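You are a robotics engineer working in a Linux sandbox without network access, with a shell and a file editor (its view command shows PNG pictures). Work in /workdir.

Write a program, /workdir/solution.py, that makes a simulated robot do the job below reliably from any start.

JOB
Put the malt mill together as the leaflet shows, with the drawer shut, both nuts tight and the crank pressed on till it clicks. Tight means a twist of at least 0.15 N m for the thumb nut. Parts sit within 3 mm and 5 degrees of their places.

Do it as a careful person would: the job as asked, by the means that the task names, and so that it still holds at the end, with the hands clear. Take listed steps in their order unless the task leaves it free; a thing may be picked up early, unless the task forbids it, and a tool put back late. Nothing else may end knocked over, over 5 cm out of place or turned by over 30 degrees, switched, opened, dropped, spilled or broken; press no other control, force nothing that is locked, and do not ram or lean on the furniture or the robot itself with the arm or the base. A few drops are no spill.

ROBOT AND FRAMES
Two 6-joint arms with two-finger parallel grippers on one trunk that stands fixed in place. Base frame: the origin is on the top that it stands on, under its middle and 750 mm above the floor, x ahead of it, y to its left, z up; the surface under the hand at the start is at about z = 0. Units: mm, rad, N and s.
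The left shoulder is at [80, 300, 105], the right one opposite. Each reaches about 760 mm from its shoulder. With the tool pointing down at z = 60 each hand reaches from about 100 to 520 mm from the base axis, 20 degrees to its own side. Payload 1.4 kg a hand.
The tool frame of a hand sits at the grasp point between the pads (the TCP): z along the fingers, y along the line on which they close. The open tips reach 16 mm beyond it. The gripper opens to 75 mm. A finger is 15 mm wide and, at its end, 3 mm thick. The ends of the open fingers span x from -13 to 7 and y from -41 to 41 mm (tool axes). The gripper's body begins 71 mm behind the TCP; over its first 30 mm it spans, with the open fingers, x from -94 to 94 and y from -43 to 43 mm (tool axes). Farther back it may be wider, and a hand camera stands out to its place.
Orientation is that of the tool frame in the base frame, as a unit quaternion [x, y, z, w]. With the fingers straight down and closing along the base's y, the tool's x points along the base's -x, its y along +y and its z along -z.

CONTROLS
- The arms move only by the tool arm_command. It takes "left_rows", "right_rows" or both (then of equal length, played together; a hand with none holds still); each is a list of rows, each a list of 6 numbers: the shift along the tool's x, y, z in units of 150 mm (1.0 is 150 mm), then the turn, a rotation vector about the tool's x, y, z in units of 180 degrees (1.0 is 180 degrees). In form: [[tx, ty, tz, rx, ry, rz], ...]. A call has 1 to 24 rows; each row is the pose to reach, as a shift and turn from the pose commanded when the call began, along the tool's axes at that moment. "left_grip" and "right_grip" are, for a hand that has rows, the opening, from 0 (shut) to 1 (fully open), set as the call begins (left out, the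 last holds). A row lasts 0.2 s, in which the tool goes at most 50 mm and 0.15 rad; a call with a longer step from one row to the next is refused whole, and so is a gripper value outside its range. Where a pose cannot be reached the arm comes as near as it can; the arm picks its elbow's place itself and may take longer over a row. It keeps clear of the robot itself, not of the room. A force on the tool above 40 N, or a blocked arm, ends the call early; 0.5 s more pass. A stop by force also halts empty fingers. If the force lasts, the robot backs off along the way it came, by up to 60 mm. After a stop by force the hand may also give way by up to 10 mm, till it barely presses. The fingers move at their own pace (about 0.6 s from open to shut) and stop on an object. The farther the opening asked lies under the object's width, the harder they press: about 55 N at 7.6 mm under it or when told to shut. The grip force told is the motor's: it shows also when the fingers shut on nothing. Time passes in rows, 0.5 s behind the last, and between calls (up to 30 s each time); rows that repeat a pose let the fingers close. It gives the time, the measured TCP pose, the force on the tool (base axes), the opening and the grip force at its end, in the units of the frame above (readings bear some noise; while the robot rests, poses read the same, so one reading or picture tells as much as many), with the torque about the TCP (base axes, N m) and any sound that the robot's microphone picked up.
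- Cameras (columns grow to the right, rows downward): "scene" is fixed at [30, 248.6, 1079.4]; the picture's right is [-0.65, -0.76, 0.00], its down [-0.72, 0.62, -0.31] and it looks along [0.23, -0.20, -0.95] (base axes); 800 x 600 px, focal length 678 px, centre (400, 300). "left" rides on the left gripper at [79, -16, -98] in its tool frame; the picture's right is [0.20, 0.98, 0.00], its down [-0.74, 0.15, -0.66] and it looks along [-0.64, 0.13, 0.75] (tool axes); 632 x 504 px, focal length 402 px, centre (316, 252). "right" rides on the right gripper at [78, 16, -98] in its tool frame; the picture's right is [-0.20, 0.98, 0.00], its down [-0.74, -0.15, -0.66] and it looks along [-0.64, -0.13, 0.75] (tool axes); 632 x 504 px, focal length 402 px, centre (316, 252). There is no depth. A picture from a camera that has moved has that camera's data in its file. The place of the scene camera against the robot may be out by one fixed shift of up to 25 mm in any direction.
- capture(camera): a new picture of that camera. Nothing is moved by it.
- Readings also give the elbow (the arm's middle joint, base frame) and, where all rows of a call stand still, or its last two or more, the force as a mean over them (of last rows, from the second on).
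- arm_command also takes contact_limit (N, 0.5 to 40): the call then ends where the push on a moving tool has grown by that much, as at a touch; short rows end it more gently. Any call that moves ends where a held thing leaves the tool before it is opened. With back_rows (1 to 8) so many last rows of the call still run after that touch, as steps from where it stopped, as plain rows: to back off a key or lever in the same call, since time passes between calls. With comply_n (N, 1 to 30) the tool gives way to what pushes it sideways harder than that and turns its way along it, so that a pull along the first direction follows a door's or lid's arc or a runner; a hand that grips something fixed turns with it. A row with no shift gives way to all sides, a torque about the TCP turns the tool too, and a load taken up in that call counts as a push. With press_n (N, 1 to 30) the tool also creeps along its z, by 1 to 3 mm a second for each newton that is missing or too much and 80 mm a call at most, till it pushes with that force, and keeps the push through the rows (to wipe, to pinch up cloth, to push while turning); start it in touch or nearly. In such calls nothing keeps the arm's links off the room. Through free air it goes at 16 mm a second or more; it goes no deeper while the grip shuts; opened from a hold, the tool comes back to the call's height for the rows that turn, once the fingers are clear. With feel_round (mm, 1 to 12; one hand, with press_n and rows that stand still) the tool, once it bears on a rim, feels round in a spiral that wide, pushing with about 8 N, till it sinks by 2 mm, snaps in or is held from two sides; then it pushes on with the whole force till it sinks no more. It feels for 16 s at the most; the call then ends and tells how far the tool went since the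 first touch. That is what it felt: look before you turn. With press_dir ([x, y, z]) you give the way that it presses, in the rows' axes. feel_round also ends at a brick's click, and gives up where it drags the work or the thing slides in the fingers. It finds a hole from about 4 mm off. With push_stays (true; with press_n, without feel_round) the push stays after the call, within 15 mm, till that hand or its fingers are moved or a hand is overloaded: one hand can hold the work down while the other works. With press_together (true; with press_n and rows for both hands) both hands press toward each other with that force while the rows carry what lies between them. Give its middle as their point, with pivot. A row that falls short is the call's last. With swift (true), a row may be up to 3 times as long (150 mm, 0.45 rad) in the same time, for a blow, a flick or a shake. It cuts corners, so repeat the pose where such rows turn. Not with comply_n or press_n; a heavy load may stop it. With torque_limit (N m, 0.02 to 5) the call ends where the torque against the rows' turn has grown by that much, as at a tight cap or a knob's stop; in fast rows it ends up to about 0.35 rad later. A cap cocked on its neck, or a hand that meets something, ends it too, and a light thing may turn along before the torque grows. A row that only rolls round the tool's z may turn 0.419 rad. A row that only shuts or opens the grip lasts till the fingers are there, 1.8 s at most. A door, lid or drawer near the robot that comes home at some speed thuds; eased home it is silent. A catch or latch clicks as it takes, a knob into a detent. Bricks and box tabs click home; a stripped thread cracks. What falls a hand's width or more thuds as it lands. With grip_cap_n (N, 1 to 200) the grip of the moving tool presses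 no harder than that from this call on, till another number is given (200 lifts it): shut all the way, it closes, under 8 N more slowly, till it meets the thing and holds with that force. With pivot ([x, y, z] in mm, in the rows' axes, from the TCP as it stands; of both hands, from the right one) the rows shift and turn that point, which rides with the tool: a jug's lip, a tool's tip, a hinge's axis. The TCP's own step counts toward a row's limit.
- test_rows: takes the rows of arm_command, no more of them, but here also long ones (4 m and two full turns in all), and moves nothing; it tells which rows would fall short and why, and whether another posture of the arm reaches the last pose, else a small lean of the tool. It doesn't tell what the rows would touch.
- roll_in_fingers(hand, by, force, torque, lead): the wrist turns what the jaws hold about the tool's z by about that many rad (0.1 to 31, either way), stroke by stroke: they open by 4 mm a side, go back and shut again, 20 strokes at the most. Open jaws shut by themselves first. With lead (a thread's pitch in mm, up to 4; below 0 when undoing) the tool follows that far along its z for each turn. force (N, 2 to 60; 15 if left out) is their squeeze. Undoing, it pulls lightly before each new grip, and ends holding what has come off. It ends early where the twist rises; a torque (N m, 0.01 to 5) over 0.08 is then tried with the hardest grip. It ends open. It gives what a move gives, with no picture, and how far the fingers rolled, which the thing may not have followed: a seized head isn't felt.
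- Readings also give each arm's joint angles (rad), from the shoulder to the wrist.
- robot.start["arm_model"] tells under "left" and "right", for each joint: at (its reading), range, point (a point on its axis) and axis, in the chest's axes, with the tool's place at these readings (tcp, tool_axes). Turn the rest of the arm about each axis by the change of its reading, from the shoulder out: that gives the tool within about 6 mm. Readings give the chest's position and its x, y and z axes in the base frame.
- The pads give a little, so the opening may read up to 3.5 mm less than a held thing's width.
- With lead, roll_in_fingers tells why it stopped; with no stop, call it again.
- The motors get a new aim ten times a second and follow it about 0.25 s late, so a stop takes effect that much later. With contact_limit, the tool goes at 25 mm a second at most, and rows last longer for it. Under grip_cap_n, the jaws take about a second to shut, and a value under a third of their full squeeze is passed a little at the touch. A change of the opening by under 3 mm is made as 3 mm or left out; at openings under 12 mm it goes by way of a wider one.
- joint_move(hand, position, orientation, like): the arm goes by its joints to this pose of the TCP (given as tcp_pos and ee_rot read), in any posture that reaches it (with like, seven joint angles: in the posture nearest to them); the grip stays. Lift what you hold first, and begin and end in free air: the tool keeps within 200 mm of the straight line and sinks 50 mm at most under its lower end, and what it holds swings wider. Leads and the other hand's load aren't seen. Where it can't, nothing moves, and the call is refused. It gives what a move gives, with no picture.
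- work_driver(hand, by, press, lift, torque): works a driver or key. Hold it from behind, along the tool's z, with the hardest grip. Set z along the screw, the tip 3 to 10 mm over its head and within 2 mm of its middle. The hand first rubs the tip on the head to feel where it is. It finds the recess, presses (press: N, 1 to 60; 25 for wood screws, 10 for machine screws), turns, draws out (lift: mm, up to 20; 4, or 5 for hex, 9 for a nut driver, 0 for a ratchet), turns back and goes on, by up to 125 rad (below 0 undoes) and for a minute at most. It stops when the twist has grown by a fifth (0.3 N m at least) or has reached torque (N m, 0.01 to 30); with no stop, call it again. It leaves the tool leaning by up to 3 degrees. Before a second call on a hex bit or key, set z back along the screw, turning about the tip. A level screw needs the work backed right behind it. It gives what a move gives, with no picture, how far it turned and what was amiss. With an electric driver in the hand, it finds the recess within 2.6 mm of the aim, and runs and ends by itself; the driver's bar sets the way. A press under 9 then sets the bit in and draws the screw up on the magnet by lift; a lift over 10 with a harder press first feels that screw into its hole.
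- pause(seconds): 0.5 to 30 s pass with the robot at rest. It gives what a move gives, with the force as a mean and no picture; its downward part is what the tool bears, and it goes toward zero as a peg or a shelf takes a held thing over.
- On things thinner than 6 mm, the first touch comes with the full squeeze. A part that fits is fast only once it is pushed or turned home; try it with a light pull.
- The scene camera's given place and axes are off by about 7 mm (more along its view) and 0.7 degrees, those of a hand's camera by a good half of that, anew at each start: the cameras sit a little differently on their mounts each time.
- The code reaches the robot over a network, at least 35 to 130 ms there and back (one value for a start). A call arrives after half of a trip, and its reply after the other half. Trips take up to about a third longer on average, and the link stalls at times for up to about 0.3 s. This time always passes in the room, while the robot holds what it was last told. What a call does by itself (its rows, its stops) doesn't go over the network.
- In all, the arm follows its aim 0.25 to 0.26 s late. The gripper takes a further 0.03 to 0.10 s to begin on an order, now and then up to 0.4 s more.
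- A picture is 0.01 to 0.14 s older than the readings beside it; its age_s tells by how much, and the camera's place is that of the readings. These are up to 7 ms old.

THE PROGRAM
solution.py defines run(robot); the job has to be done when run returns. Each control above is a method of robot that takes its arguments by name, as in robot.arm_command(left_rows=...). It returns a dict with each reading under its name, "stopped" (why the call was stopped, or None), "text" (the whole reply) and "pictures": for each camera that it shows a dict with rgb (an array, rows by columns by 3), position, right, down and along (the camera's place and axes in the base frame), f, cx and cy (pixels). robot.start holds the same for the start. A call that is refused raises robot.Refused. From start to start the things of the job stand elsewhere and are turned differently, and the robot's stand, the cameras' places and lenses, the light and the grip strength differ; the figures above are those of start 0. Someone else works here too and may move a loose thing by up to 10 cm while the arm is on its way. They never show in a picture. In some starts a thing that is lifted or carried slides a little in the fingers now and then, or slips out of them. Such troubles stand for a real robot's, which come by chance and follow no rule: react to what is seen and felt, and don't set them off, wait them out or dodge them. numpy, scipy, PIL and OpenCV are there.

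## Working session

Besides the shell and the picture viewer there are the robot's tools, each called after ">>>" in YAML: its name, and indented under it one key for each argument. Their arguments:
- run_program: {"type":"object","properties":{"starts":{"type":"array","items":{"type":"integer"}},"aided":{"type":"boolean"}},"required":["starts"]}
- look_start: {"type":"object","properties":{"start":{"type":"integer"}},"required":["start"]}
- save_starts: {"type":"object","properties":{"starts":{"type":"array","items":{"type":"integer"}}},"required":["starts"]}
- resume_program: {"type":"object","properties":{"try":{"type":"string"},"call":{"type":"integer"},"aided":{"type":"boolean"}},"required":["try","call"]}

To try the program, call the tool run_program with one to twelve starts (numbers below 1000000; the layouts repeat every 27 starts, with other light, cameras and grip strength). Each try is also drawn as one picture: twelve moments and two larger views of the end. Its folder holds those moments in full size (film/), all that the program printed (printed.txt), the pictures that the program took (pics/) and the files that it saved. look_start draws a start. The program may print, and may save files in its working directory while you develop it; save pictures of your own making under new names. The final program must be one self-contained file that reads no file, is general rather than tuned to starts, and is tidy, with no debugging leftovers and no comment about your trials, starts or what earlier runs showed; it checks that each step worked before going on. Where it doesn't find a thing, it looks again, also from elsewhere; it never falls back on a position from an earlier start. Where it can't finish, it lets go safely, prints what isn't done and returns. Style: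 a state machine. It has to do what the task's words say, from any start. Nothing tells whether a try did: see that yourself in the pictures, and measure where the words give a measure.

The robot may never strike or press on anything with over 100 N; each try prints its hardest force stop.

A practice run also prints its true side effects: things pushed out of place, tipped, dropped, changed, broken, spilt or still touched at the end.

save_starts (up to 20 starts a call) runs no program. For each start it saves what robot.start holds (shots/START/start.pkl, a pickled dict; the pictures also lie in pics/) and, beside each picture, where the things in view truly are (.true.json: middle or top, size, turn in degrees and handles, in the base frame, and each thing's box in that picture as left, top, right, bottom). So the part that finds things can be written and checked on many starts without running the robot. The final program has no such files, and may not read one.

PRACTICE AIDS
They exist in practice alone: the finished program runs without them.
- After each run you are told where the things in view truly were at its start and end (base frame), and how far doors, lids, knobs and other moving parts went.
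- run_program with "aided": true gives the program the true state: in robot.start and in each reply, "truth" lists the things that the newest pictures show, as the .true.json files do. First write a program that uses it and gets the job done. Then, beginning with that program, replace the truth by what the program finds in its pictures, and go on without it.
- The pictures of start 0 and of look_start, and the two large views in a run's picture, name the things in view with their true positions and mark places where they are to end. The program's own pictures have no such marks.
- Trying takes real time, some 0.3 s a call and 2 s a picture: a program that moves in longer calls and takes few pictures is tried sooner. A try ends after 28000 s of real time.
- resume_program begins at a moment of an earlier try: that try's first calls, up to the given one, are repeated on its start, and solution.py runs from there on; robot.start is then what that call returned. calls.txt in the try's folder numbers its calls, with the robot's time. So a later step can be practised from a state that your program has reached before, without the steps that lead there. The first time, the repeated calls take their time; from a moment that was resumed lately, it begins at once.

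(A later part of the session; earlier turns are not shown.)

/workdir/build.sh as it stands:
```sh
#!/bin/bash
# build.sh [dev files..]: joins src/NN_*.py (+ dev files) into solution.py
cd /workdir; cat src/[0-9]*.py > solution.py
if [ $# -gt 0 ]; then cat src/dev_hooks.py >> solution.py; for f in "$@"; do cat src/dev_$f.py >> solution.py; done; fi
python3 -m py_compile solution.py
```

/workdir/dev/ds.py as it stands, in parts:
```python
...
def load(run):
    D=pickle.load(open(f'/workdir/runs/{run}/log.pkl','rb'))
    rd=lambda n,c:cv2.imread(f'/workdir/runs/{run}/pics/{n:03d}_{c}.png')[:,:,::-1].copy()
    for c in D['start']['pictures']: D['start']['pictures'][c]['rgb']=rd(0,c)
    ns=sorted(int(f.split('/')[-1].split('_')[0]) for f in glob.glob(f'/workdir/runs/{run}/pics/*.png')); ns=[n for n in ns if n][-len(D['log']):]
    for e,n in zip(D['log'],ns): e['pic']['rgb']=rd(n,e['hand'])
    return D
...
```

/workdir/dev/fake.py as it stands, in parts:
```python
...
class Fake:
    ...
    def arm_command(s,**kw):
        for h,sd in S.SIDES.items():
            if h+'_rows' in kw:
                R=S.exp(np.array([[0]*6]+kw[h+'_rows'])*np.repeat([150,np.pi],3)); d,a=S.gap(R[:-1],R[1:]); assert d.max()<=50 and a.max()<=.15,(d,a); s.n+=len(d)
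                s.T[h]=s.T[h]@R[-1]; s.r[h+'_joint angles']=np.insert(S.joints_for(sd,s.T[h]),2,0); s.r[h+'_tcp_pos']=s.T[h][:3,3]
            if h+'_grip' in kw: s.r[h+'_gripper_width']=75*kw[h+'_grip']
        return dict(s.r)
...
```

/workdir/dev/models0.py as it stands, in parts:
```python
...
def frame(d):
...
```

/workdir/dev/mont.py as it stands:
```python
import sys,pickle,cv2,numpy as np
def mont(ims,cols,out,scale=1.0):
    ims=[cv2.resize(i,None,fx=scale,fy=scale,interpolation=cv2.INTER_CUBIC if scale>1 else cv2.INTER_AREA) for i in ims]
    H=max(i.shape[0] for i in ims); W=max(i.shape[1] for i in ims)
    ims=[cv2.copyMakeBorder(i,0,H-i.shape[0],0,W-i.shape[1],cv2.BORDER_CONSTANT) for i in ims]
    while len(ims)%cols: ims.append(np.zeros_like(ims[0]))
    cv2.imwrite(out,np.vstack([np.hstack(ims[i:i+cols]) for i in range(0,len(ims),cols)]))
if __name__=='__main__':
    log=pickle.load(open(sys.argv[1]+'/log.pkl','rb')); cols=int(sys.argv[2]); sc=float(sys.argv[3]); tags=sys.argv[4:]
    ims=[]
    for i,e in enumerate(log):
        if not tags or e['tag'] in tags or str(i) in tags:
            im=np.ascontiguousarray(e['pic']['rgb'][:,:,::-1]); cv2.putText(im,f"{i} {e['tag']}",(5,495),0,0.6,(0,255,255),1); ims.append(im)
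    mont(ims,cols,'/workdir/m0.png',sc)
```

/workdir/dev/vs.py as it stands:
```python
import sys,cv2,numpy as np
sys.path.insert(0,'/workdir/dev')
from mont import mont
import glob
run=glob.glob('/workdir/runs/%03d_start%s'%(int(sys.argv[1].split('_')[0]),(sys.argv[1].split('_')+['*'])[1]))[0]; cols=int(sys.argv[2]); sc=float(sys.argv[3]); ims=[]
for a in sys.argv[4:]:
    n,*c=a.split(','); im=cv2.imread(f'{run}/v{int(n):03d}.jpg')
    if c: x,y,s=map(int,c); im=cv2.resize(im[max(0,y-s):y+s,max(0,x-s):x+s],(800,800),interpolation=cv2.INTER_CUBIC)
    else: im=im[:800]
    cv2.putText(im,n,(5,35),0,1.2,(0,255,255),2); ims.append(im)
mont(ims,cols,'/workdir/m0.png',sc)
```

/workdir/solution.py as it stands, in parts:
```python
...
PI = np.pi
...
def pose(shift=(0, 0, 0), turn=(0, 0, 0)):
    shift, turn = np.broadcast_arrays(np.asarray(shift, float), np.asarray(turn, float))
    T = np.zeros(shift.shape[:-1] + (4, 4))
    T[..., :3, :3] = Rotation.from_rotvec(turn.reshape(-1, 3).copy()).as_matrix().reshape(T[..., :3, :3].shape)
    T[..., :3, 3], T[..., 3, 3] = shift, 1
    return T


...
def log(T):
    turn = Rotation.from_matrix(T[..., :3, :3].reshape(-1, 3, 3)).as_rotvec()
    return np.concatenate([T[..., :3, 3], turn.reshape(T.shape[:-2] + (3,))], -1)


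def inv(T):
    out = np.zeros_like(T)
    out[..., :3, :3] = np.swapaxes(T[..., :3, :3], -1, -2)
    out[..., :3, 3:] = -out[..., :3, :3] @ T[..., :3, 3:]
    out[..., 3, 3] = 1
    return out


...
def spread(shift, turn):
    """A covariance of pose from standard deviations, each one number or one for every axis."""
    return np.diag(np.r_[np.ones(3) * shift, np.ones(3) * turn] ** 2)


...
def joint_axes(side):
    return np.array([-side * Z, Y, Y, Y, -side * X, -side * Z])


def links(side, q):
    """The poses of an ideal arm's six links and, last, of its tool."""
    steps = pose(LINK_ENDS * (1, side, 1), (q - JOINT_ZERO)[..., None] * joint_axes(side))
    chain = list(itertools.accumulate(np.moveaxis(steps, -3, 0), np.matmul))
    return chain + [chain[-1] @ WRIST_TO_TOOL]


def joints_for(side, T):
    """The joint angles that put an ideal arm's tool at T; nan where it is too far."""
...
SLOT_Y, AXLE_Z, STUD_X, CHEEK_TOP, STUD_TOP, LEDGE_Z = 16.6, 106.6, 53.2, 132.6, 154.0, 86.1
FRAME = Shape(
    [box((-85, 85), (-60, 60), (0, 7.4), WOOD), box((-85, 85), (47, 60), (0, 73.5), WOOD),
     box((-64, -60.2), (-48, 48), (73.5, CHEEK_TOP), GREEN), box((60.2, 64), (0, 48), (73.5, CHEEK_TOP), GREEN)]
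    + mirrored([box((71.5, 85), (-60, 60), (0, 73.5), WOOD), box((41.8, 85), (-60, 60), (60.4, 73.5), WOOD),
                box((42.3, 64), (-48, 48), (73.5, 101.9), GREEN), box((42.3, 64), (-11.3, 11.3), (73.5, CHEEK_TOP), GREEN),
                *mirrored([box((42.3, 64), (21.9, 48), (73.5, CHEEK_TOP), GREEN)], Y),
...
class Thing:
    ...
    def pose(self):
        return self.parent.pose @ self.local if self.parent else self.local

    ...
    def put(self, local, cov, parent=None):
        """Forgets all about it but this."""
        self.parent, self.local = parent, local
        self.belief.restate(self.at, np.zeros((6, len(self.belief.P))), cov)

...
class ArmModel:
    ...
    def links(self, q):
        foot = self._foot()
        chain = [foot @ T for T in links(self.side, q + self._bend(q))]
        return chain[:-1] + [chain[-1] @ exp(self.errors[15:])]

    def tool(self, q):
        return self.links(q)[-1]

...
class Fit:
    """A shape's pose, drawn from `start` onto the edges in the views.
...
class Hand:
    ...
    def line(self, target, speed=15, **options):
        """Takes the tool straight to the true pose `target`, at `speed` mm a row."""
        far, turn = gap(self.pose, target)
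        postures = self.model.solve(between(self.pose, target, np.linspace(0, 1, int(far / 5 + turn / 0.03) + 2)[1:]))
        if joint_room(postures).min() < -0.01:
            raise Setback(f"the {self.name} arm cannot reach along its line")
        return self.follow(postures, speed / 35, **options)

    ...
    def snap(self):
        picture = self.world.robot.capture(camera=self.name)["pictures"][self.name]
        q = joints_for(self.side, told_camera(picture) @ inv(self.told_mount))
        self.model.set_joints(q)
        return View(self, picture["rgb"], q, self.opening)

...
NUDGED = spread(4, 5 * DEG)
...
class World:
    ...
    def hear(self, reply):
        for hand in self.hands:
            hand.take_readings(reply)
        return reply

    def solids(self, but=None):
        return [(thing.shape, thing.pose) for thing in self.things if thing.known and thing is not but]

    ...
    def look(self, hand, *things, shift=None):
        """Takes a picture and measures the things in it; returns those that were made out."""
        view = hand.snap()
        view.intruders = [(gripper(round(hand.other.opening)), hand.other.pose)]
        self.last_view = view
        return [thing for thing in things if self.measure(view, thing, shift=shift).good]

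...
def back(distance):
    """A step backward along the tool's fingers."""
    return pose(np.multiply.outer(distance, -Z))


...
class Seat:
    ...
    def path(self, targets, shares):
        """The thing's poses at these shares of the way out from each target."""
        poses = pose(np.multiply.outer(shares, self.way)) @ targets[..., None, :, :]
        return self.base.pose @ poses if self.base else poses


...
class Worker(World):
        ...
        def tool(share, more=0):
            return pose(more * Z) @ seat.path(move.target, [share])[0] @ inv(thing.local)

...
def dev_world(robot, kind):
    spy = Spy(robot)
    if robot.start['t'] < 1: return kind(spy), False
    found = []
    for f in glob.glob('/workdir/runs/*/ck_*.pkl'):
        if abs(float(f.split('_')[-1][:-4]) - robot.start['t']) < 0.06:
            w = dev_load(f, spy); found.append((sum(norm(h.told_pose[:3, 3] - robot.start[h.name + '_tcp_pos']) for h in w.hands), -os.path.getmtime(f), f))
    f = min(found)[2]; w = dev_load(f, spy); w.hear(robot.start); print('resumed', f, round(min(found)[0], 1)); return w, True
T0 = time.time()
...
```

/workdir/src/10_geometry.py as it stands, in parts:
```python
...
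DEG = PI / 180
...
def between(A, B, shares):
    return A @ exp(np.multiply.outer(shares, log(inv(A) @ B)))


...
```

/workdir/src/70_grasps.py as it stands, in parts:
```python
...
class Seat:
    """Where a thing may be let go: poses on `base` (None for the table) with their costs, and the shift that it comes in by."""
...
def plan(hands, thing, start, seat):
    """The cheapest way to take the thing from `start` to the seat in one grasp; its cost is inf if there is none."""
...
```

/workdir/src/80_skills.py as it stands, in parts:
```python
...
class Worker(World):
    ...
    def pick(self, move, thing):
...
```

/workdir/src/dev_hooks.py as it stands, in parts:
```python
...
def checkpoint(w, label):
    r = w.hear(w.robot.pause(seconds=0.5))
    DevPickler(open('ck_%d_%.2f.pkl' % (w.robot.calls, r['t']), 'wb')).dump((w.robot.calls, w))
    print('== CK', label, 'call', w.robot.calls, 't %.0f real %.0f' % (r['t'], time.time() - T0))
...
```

View /workdir/m0.png

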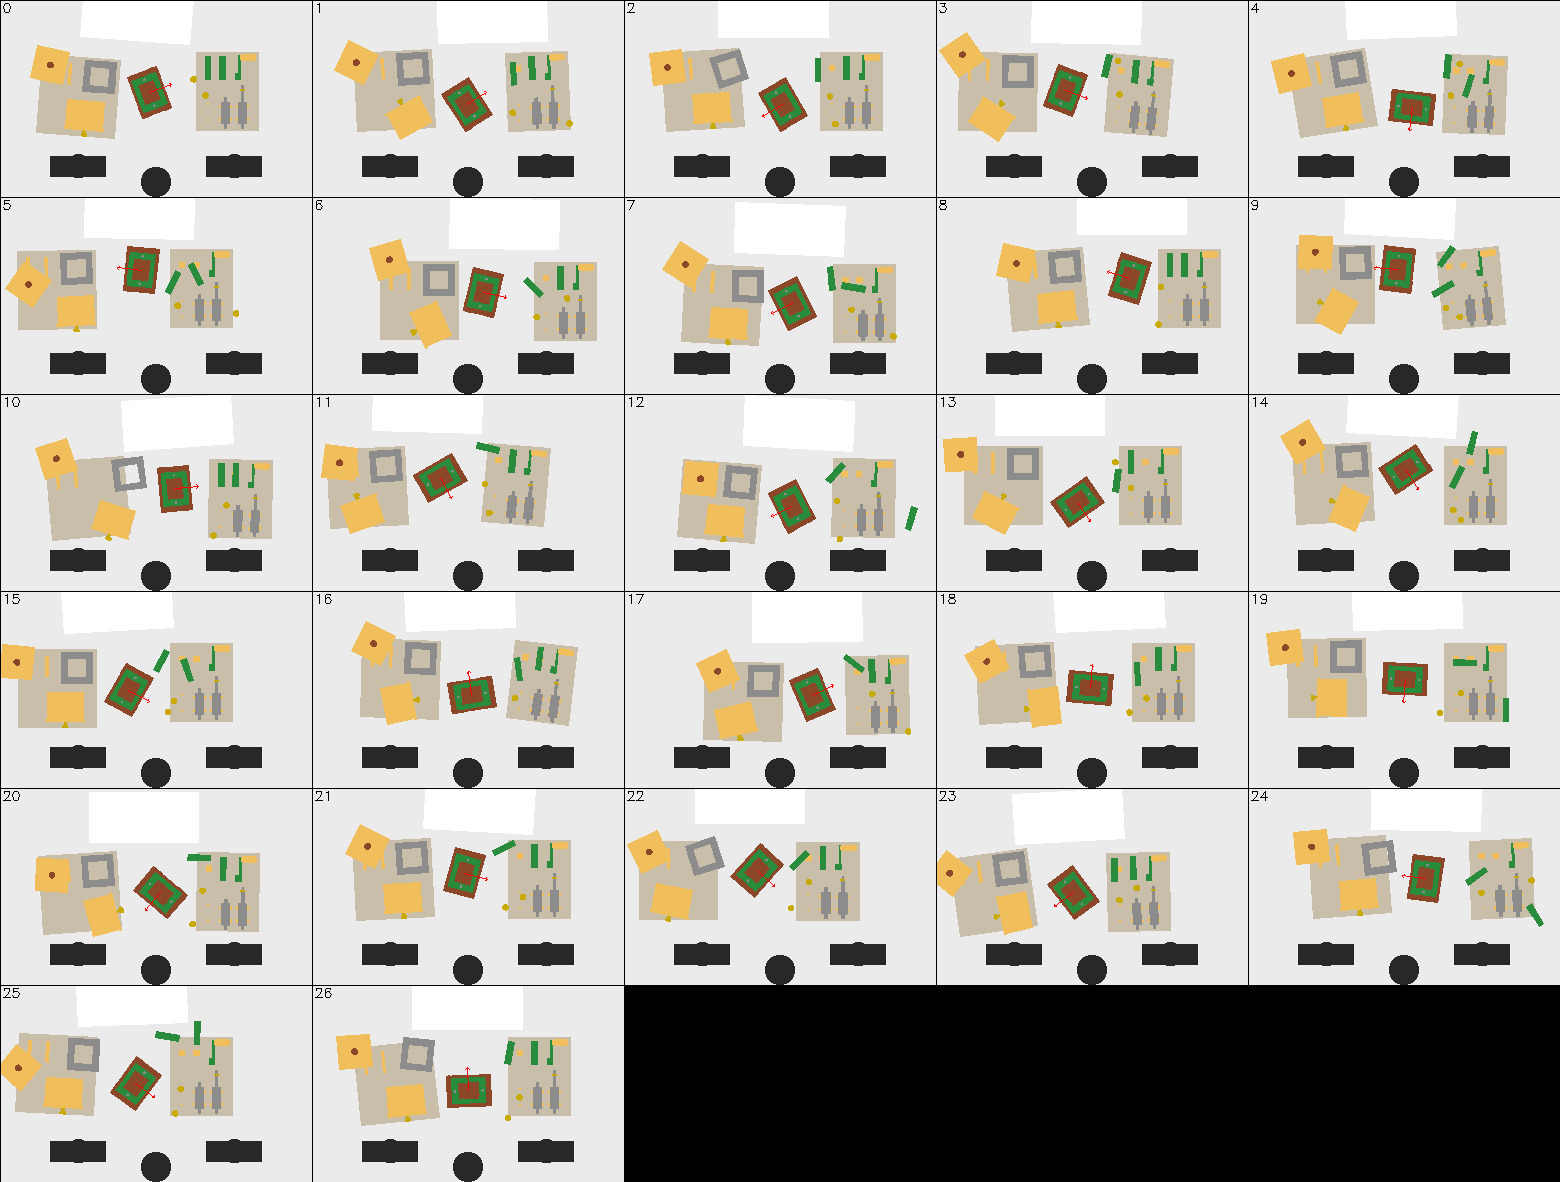

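```bash
cd /workdir; cat > src/dev_b.py <<'E'
def run(robot):
    w, resumed = dev_world(robot, Worker); h = w.hands[1]
    w.rollers[0].put(pose((0, -SLOT_Y, AXLE_Z)), spread(.5, .005), w.frame)
    h.line(pose(10 * Z) @ h.pose @ back(10), 8)
    w.look(h, w.frame, shift=NUDGED)
    out = []; rng = np.random.default_rng(1); T0 = h.told_pose.copy(); cmd = T0.copy()
    for k in range(50):
        new = pose(rng.normal(size=3) * 1.5) @ T0 if k < 25 else pose(np.array([0, 0, 1.]) * (k - 24)) @ T0
        row = log(inv(cmd) @ new) / np.repeat([150, PI], 3); cmd = new
        w.hear(w.robot.arm_command(right_rows=[row.tolist()] * (1 if k % 2 else 4)))
        a = h.told_pose.copy()
        v = h.snap(); f = Fit(FRAME, w.frame.pose, w.frame.pose, spread(3, .03), [v], w.solids(but=w.frame), spread(.01, .0001))
        out.append((cmd, a, links(h.side, v.q)[-1], v.tool, f.pose, f.quality, h.force))
    pickle.dump(out, open('steps.pkl', 'wb'))
E
./build.sh b
cat > dev/t4.py <<'E'
import sys,pickle,numpy as np,glob
sys.path.insert(0,'/workdir')
from solution import *
np.set_printoptions(precision=2,suppress=True,linewidth=170)
o=pickle.load(open(sorted(glob.glob('/workdir/runs/*/steps.pkl'))[-1],'rb')); cmd,a,b,tool,F,Q,force=[np.array([r[k] for r in o]) for k in range(7)]
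s=np.repeat([1,57.3],3)
true=F[0]@inv(F)@tool
for k in range(len(o)):
    if k<14 or k>30: print(k,cmd[k,:3,3]-cmd[0,:3,3],'lag',(a-cmd)[k,:3,3],'pic-read',(b-a)[k,:3,3],'true-read',(true-tool)[k,:3,3],log(inv(tool[k])@true[k])[3:]*57.3,force[k].round())
print((true-tool)[:,:3,3].std(0),(a-cmd)[:,:3,3].std(0),(a-cmd+true-tool)[:,:3,3].std(0),Q.mean())
E
```

```text
(no output)
```

>>> resume_program:
  try: "011_start0"
  call: 91

```text
start 0: the program ran to its end; ended at 245 s after 102 calls; force stops 0; side effects: none; picture: runs/015_start0/film.png
truly, at the start (base frame, mm): malt mill frame middle [344.0, 25.0, 77.0], turned 21.0 degrees; short roller middle [265.0, -267.0, 30.0], turned -90.0 degrees; drive roller middle [288.0, -332.0, 30.0], turned -90.0 degrees; bearing cap middle [440.0, -200.0, 28.0], turned -90.0 degrees; bearing cap middle [440.0, -255.0, 28.0], turned -90.0 degrees; mill hopper middle [404.0, 217.0, 80.0], turned -94.0 degrees; hopper lid middle [450.0, 407.0, 36.0], turned -103.0 degrees; grist drawer middle [244.0, 274.0, 36.0], turned -94.0 degrees; thumb nut middle [395.0, -145.0, 9.0], turned 5.0 degrees; thumb nut middle [333.0, -191.0, 16.0], turned -26.0 degrees; mill crank middle [442.0, -344.0, 19.0], turned 0.0 degrees; roller board middle [350.0, -275.0, 20.0], turned -90.0 degrees; hopper board middle [329.0, 298.0, 9.0], turned -94.0 degrees; malt mill leaflet middle [639.0, 73.0, 133.0], turned -94.0 degrees
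truly, at the end (base frame, mm): malt mill frame middle [344.0, 25.0, 77.0], turned 21.0 degrees; short roller middle [265.0, -267.0, 30.0], turned -90.0 degrees; drive roller middle [373.0, 17.0, 108.0], turned -69.0 degrees; bearing cap middle [440.0, -200.0, 28.0], turned -90.0 degrees; bearing cap middle [440.0, -255.0, 28.0], turned -90.0 degrees; mill hopper middle [404.0, 217.0, 80.0], turned -94.0 degrees; hopper lid middle [450.0, 407.0, 36.0], turned -103.0 degrees; grist drawer middle [244.0, 274.0, 36.0], turned -94.0 degrees; thumb nut middle [395.0, -145.0, 9.0], turned 5.0 degrees; thumb nut middle [333.0, -191.0, 16.0], turned -26.0 degrees; mill crank middle [441.0, -344.0, 19.0], turned 0.0 degrees; hopper board middle [329.0, 298.0, 9.0], turned -94.0 degrees; malt mill leaflet middle [639.0, 73.0, 133.0], turned -94.0 degrees; roller board middle [350.0, -275.0, 20.0], turned -90.0 degrees
resumed /workdir/runs/011_start0/ck_91_179.60.pkl 0.4
    see 93 r frame q 0.54 a 306 slack 1.0 [-0.6  0.2  0.  -0.1  0.1  0. ]
```

```bash
cd /workdir/dev; python3 t4.py
```

```text
0 [0. 0. 0.] lag [0.18 0.87 2.8 ] pic-read [ 0.16  0.01 -0.04] true-read [ 0.  0. -0.] [ 0.  0. -0.] [-2. -2. -2.]
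1 [-2.47  0.13  0.17] lag [0.95 1.14 1.43] pic-read [-0.56 -0.73 -0.32] true-read [0.76 0.64 0.15] [ 0.    0.06 -0.  ] [4. 2. 2.]
2 [-1.32 -0.36  0.05] lag [0.01 0.63 1.25] pic-read [-0.27 -0.23 -0.08] true-read [-0.26  0.89 -0.15] [-0.    0.12 -0.11] [ 0.  0. -0.]
3 [-0.08 -1.19  0.32] lag [0.26 1.06 2.28] pic-read [ 0.03 -0.03 -0.1 ] true-read [-1.52  1.6  -0.  ] [-0.12  0.09 -0.25] [-1. -2. -2.]
4 [-1.62 -1.48 -1.22] lag [-0.7  -0.76  0.72] pic-read [-0.03  0.06 -0.18] true-read [-1.13  1.05 -0.14] [ 0.02  0.12 -0.22] [2. 2. 1.]
5 [ 0.38 -1.17 -0.93] lag [-1.4  -1.16  1.04] pic-read [0.02 0.01 0.05] true-read [-1.76  1.47  0.04] [-0.05  0.08 -0.28] [-1. -2. -1.]
6 [-1.69 -1.62 -0.48] lag [ 0.17 -0.21  1.09] pic-read [-0.23 -0.07 -0.22] true-read [-0.83  1.14  0.1 ] [-0.01  0.11 -0.2 ] [1. 1. 1.]
7 [-0.93  0.71  1.01] lag [0.41 0.66 1.89] pic-read [-0.08  0.    0.07] true-read [0.05 0.1  0.35] [-0.02  0.03 -0.01] [-2. -3. -2.]
8 [-4.59 -4.07 -0.76] lag [-0.13 -0.47  0.56] pic-read [-0.2  -0.32 -0.2 ] true-read [-0.47  0.7   0.04] [ 0.06  0.09 -0.1 ] [2. 2. 1.]
9 [-1.15 -0.91 -0.17] lag [-0.57  0.58  2.27] pic-read [ 0.19 -0.2   0.3 ] true-read [-0.3   0.42  0.17] [-0.01  0.06 -0.05] [-3. -3. -1.]
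10 [ 2.66 -2.9  -1.06] lag [-0.28  0.27  2.47] pic-read [-0.02 -0.23 -0.2 ] true-read [-1.53  1.64  0.54] [-0.08  0.03 -0.24] [-1. -1. -0.]
11 [ 2.55 -0.26  0.5 ] lag [0.54 0.53 2.51] pic-read [-0.27 -0.13 -0.19] true-read [-0.27  0.48  0.45] [ 0.03  0.   -0.06] [-2. -2. -1.]
12 [-1.29 -3.7  -0.24] lag [-0.13  0.67  1.35] pic-read [-0.12  0.15 -0.2 ] true-read [ 0.38 -0.01  0.04] [0.13 0.12 0.02] [3. 2. 1.]
13 [-0.35 -3.07 -1.52] lag [-0.86  0.14  2.12] pic-read [-0.12  0.11 -0.21] true-read [0.29 0.07 0.28] [ 0.12  0.07 -0.  ] [1. 2. 1.]
31 [-0.52 -1.23  6.5 ] lag [0.4 0.6 2.5] pic-read [ 0.01 -0.01 -0.05] true-read [-0.84  0.73  0.3 ] [ 0.01  0.04 -0.13] [-2. -3. -2.]
32 [-0.52 -1.23  7.5 ] lag [1.2 0.2 3. ] pic-read [ 0.03  0.   -0.26] true-read [-1.31  1.35  0.32] [-0.03 -0.01 -0.22] [-1. -2. -2.]
33 [-0.52 -1.23  8.5 ] lag [0.8 0.5 2.2] pic-read [ 0.02  0.01 -0.36] true-read [-0.9   0.95  0.39] [-0.01  0.01 -0.15] [-0. -2. -1.]
34 [-0.52 -1.23  9.5 ] lag [0.6 0.8 2.7] pic-read [ 0.04 -0.31 -0.2 ] true-read [-0.75  0.86  0.29] [-0.04 -0.01 -0.11] [-2. -2. -2.]
35 [-0.52 -1.23 10.5 ] lag [0.9 0.4 2.1] pic-read [ 0.06 -0.33 -0.2 ] true-read [-1.14  1.27  0.35] [-0.03 -0.03 -0.18] [-2. -1. -1.]
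36 [-0.52 -1.23 11.5 ] lag [1.5 0.7 2.5] pic-read [ 0.28 -0.3   0.11] true-read [-1.24  1.54  0.27] [-0.08 -0.05 -0.2 ] [-2. -2. -2.]
37 [-0.52 -1.23 12.5 ] lag [1.4 0.8 2.4] pic-read [-0.25  0.14 -0.3 ] true-read [-0.74  0.82  0.48] [-0.02 -0.05 -0.14] [-3. -2. -1.]
38 [-0.52 -1.23 13.5 ] lag [1.7 1.4 2.7] pic-read [-0.17 -0.11 -0.25] true-read [-0.78  0.83  0.43] [-0.01 -0.06 -0.12] [-2. -3. -2.]
39 [-0.52 -1.23 14.5 ] lag [2.  1.1 1.9] pic-read [-0.15 -0.11 -0.15] true-read [-1.12  1.08  0.34] [-0.03 -0.05 -0.17] [-2. -2. -2.]
40 [-0.52 -1.23 15.5 ] lag [1.5 1.3 2.5] pic-read [-0.12 -0.4  -0.05] true-read [-0.64  1.08  0.23] [-0.04 -0.05 -0.12] [-2. -2. -1.]
41 [-0.52 -1.23 16.5 ] lag [1.6 0.9 2.8] pic-read [-0.1   0.03  0.08] true-read [-0.75  1.01  0.11] [-0.03 -0.06 -0.11] [-2. -3. -2.]
42 [-0.52 -1.23 17.5 ] lag [1.4 1.  2.7] pic-read [ 0.16 -0.1  -0.08] true-read [-0.92  0.89  0.37] [-0.01 -0.04 -0.11] [-2. -3. -2.]
43 [-0.52 -1.23 18.5 ] lag [1.1 1.3 2.3] pic-read [-0.26 -0.42 -0.1 ] true-read [-0.31  0.72  0.5 ] [ 0.02 -0.04 -0.08] [-2. -3. -2.]
44 [-0.52 -1.23 19.5 ] lag [1.3 0.7 1.9] pic-read [-0.05 -0.22 -0.11] true-read [-0.82  0.92  0.39] [-0.04 -0.09 -0.11] [-2. -2. -2.]
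45 [-0.52 -1.23 20.5 ] lag [0.9 1.4 1.7] pic-read [ 0.2  -0.34 -0.19] true-read [-0.46  0.64  0.35] [ 0.03 -0.01 -0.06] [-1. -3. -2.]
46 [-0.52 -1.23 21.5 ] lag [1.4 0.9 2.2] pic-read [-0.02 -0.32  0.03] true-read [-0.85  1.09  0.16] [ 0.02 -0.05 -0.1 ] [-2. -2. -2.]
47 [-0.52 -1.23 22.5 ] lag [1.6 0.6 2.1] pic-read [-0.28  0.08  0.01] true-read [-0.71  0.87  0.31] [-0.04 -0.01 -0.11] [-2. -3. -2.]
48 [-0.52 -1.23 23.5 ] lag [1.5 1.1 2. ] pic-read [-0.31 -0.15 -0.02] true-read [-0.58  0.6   0.32] [ 0.   -0.02 -0.06] [-2. -2. -2.]
49 [-0.52 -1.23 24.5 ] lag [1.5 0.3 1.7] pic-read [ 0.01  0.24 -0.02] true-read [-0.94  0.98  0.39] [-0.   -0.01 -0.12] [-1. -1. -2.]
[0.6 0.5 0.2] [0.89 0.77 0.75] [0.88 1.04 0.88] 0.5540500139650812
```

```bash
cd /workdir
cat > src/dev_b.py <<'E'
def run(robot):
    w, resumed = dev_world(robot, Worker); f = w.frame
    m = plan(w.hands, f, f.pose, Seat(None, pose((230, 30, 0), (0, 0, PI / 2)), (0, 0, 1))); h = m.hand; print(m.cost, h.name, log(m.grasp))
    w.pick(m, f); checkpoint(w, 'frame held')
    out = []; T0 = h.told_pose.copy(); cmd = T0.copy()
    def go(new, n=4):
        nonlocal cmd
        rows = log(inv(cmd) @ between(cmd, new, np.minimum(np.arange(1, n + 3) / n, 1))) / np.repeat([150, PI], 3); cmd = new
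        w.hear(w.robot.arm_command(**{h.name + '_rows': rows.tolist()}))
        out.append((h.side, cmd, h.told_pose.copy(), h.force, h.torque))
        print((cmd - T0)[:3, 3], (h.told_pose - T0)[:3, 3], log(inv(T0) @ h.told_pose)[3:] / DEG, h.force, h.torque * 10)
    for d in [(0, 0, 0), (0, 0, -4), (0, 0, -8), (0, 0, -14), (4, 0, -14), (-4, 0, -14), (0, 4, -14), (0, -4, -14), (0, 0, -8), (0, 0, 0), (0, 0, 4), (0, 0, 8), (0, 0, 14), (0, 0, 22), (0, 0, 30), (0, 0, 40)]:
        go(pose(d) @ T0)
    w.look(h, f, shift=NUDGED)
    go(T0)
    for d in [(-5, 0, 0), (-10, 0, 0), (-20, 0, 0), (-40, 0, 0)]: go(pose(d) @ T0)
    for a in (3, 6, 12, 24): go(pose((-40, 0, 0)) @ pose(T0[:3, 3], (0, 0, a * DEG)) @ pose(-T0[:3, 3]) @ T0)
    pickle.dump(out, open('steps.pkl', 'wb'))
E
./build.sh b
```

```text
(no output)
```

>>> resume_program:
  try: "011_start0"
  call: 55

```text
start 0: the program ran to its end; ended at 194 s after 33 calls; force stops 0; side effects: malt frame is still touched; picture: runs/016_start0/film.png
truly, at the start (base frame, mm): malt mill frame middle [344.0, 25.0, 77.0], turned 21.0 degrees; short roller middle [265.0, -267.0, 30.0], turned -90.0 degrees; drive roller middle [288.0, -332.0, 30.0], turned -90.0 degrees; bearing cap middle [440.0, -200.0, 28.0], turned -90.0 degrees; bearing cap middle [440.0, -255.0, 28.0], turned -90.0 degrees; mill hopper middle [404.0, 217.0, 80.0], turned -94.0 degrees; hopper lid middle [450.0, 407.0, 36.0], turned -103.0 degrees; grist drawer middle [244.0, 274.0, 36.0], turned -94.0 degrees; thumb nut middle [395.0, -145.0, 9.0], turned 5.0 degrees; thumb nut middle [333.0, -191.0, 16.0], turned -26.0 degrees; mill crank middle [442.0, -344.0, 19.0], turned 0.0 degrees; roller board middle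 [350.0, -275.0, 20.0], turned -90.0 degrees; hopper board middle [329.0, 298.0, 9.0], turned -94.0 degrees; malt mill leaflet middle [639.0, 73.0, 133.0], turned -94.0 degrees
truly, at the end (base frame, mm): malt mill frame middle [320.0, 36.0, 85.0], turned 41.0 degrees; short roller middle [265.0, -267.0, 30.0], turned -90.0 degrees; drive roller middle [288.0, -332.0, 30.0], turned -90.0 degrees; bearing cap middle [440.0, -200.0, 28.0], turned -90.0 degrees; bearing cap middle [440.0, -255.0, 28.0], turned -90.0 degrees; mill hopper middle [404.0, 217.0, 80.0], turned -94.0 degrees; hopper lid middle [450.0, 407.0, 36.0], turned -103.0 degrees; grist drawer middle [244.0, 274.0, 36.0], turned -94.0 degrees; thumb nut middle [333.0, -191.0, 16.0], turned -26.0 degrees; mill crank middle [442.0, -344.0, 19.0], turned 0.0 degrees; roller board middle [350.0, -275.0, 20.0], turned -90.0 degrees; hopper board middle [329.0, 298.0, 9.0], turned -94.0 degrees; malt mill leaflet middle [639.0, 73.0, 133.0], turned -94.0 degrees
ed /workdir/runs/011_start0/ck_55_136.20.pkl 0.4
1.1078561753050178 left [-53.2 -30.9 122.4   2.    2.   -0.4]
    see 57 l frame q 0.55 a 247 slack 1.9 [-1.5 -1.3 -0.4 -0.3  0.2 -0.3] 
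    see 59 l frame q 0.55 a 197 slack 1.2 [-0.   0.3 -0.4  0.   0.   0. ] 
   gripped frame 22.0 21.7
== CK frame held call 62 t 147 real 88
[0. 0. 0.] [0. 0. 0.] [0. 0. 0.] [-1.8  2.4  0.1] [-3.8 -2.5 -0.3]
[ 0.  0. -4.] [-0.2 -0.3 -1. ] [-0.1 -0.3 -0. ] [ 1.  -1.2 11.5] [ 3.6  3.  -0.2]
[ 0.  0. -8.] [-0.7 -0.4 -1.6] [-0.1 -0.6  0. ] [ 0.3  1.2 16.6] [ 2.7  3.9 -0.6]
[  0.   0. -14.] [-0.8 -0.6 -3. ] [-0.  -1.1  0.1] [-1.5  3.7 22.8] [ 1.8  3.1 -0.9]
[  4.   0. -14.] [ 1.2  0.3 -3.6] [ 0.1 -0.4 -0.4] [-7.3  6.9 20. ] [-3.2 -6.1  0.6]
[ -4.   0. -14.] [-1.5 -1.1 -3.3] [-0.2 -1.4  0.1] [ 2.3  5.9 23.1] [-2.9  7.6 -1.3]
[  0.   4. -14.] [ 0.7  0.5 -3.5] [-0.2 -1.7 -0.1] [-3.2  4.3 21.3] [ 0.1  0.9 -0.3]
[  0.  -4. -14.] [-1.3 -1.2 -3.9] [-0.  -0.3  0. ] [-2.8 10.2 20.3] [-7.4  1.5 -0.8]
[ 0.  0. -8.] [-0.7 -0.8 -2.3] [ 0.  -0.5 -0.1] [-3.4  4.8 12.8] [-2.5 -1.4  0.2]
[0. 0. 0.] [-0.3 -0.6 -0.6] [ 0.1 -0.1  0. ] [-3.8  4.6  0.3] [-4.5 -3.4  0. ]
[0. 0. 4.] [ 0.1 -0.3  0.3] [0.1 0.3 0. ] [-2.5  2.8 -5.6] [-3.9 -3.6  0.3]
[0. 0. 8.] [ 0.5 -0.4  1.3] [ 0.1  0.7 -0. ] [ -2.7   3.3 -11.1] [-3.  -3.6  0.2]
[ 0.  0. 14.] [-1.   0.6  3.2] [0.4 1.6 0.4] [ -1.4   3.3 -15.8] [-3.9  0.1 -1.8]
[ 0.  0. 22.] [-2.9  5.1  9.2] [0.6 2.9 0.4] [ -0.1   3.4 -20.2] [-4.1  1.4 -1.3]
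[ 0.  0. 30.] [-6.7  7.9 17.9] [ 1.2  3.9 -0.4] [ -1.4   5.1 -21.8] [-4.7  3.6 -0.1]
[ 0.  0. 40.] [-9.7  8.7 26.3] [ 1.8  4.3 -1.2] [ -2.1   5.4 -23.4] [-4.7  5.2  1.3]
    see 79 l frame q 0.13 a 185 slack 6.9 [ 0.3 -3.9 -1.3 -1.2  0.1 -1.1] BAD
[0. 0. 0.] [ -5.4 -11.4   2.8] [ 1.8 -1.7 -0.1] [-5.7 -7.5  4.7] [ 5.4 -9.9  1.7]
[-5.  0.  0.] [ -7.7 -12.1   1. ] [ 1.6 -1.9  0.2] [-3.8 -7.   1.8] [ 3.5 -9.4  1.2]
[-10.   0.   0.] [ -8.9 -12.6   0.3] [ 1.  -2.4  0.3] [-0.1 -6.2  1.7] [ 2.9 -3.6  0.6]
[-20.   0.   0.] [-11.6 -14.1   0.8] [ 0.2 -3.   0.7] [ 6.5 -5.5 -0.4] [ 2.2  5.4 -1.1]
[-40.   0.   0.] [-21.2 -14.9   2.7] [-2.1 -4.2  2.6] [11.3 -4.   0.9] [ 1.   8.7 -5.6]
[-40.   0.   0.] [-20.2 -14.1   2.8] [-3.5 -4.4  0.8] [11.2 -3.3 -0.7] [ 0.6  7.9 -6.2]
[-40.   0.   0.] [-18.5 -12.3   2.8] [-4.8 -4.1 -1.7] [ 8.6  1.3 -5.5] [-2.5  5.2 -6.9]
[-40.   0.   0.] [-15.4  -9.5   2.9] [-7.7 -3.7 -6.7] [10.   3.  -3.9] [-2.1  4.4 -7.5]
[-40.  -0.   0.] [-10.8  -2.2   4.2] [-13.6  -3.4 -16.9] [11.9  2.6 -0.3] [-0.7  4.1 -7.7]
```

```bash
cd /workdir; ls runs/016_start0/film | head -20; python3 - <<'E'
import sys,cv2,glob
sys.path.insert(0,'dev')
from mont import mont
f=sorted(glob.glob('runs/016_start0/film/*'))
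ims=[cv2.imread(a) for a in f]; print(ims[0].shape)
mont([ims[k] for k in (7,8,9,11)],2,'m0.png',.7)
E
```

```text
00_0s.png
01_11s.png
02_28s.png
03_40s.png
04_52s.png
05_63s.png
06_80s.png
07_93s.png
08_136s.png
09_152s.png
10_181s.png
11_194s.png
(400, 640, 3)
```

View /workdir/m0.png

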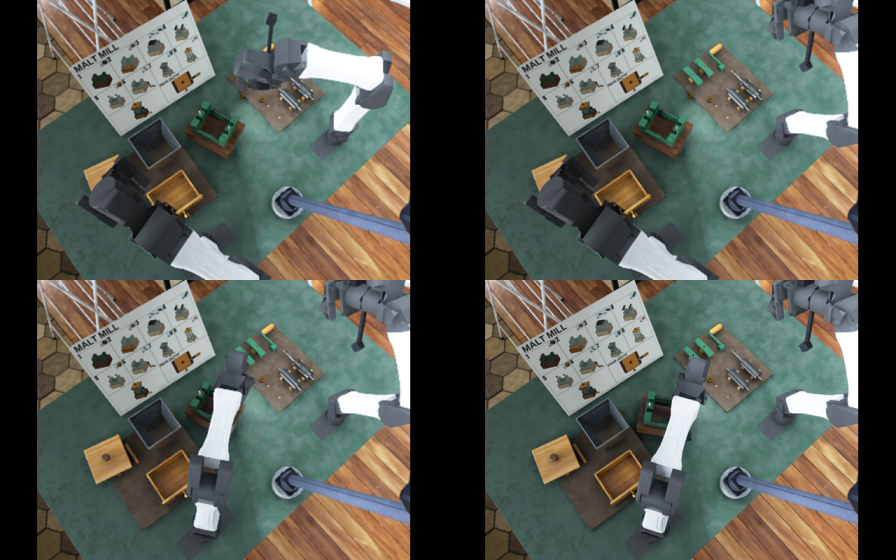

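```bash
cd /workdir; python3 dev/vs.py 16 2 .5 59 79; python3 - <<'E'
import sys,pickle,numpy as np,glob
sys.path.insert(0,'/workdir')
from solution import *
np.set_printoptions(precision=2,suppress=True,linewidth=170)
o=pickle.load(open(sorted(glob.glob('/workdir/runs/*/steps.pkl'))[-1],'rb')); side=o[0][0]; cmd,T,F,M=[np.array([r[k] for r in o]) for k in range(1,5)]
qc,q=joints_for(side,cmd),joints_for(side,T); tau=[]
for k in range(len(q)):
    ch=links(side,q[k]); tau.append([ (L[:3,:3]@a)@(M[k]+np.cross(T[k,:3,3]-L[:3,3],F[k])/1000) for L,a in zip(ch,joint_axes(side))])
tau=np.array(tau); print(np.degrees(q[0]))
for j in range(6):
    A=np.c_[(q-qc)[:,j],np.ones(len(q))]; c=np.linalg.lstsq(A,tau[:,j],rcond=None)[0]; print(j+1,c,(A@c-tau[:,j]).std(),tau[:,j].std())
E
```

```text
[ 51.62  19.78  81.75  58.16  85.43 -14.39]
1 [316.72  -0.45] 0.3037666923287924 1.623796388417612
2 [388.58  -2.32] 1.360192894395932 5.181335872283672
3 [341.67   1.23] 1.598996595721102 3.8112979008056476
4 [19.49  0.31] 0.6212042319647876 1.0067969346301828
5 [13.26  0.03] 0.08376631208563975 0.33299752622271667
6 [ 9.87 -0.  ] 0.05785609458485432 0.3342279905185863
```

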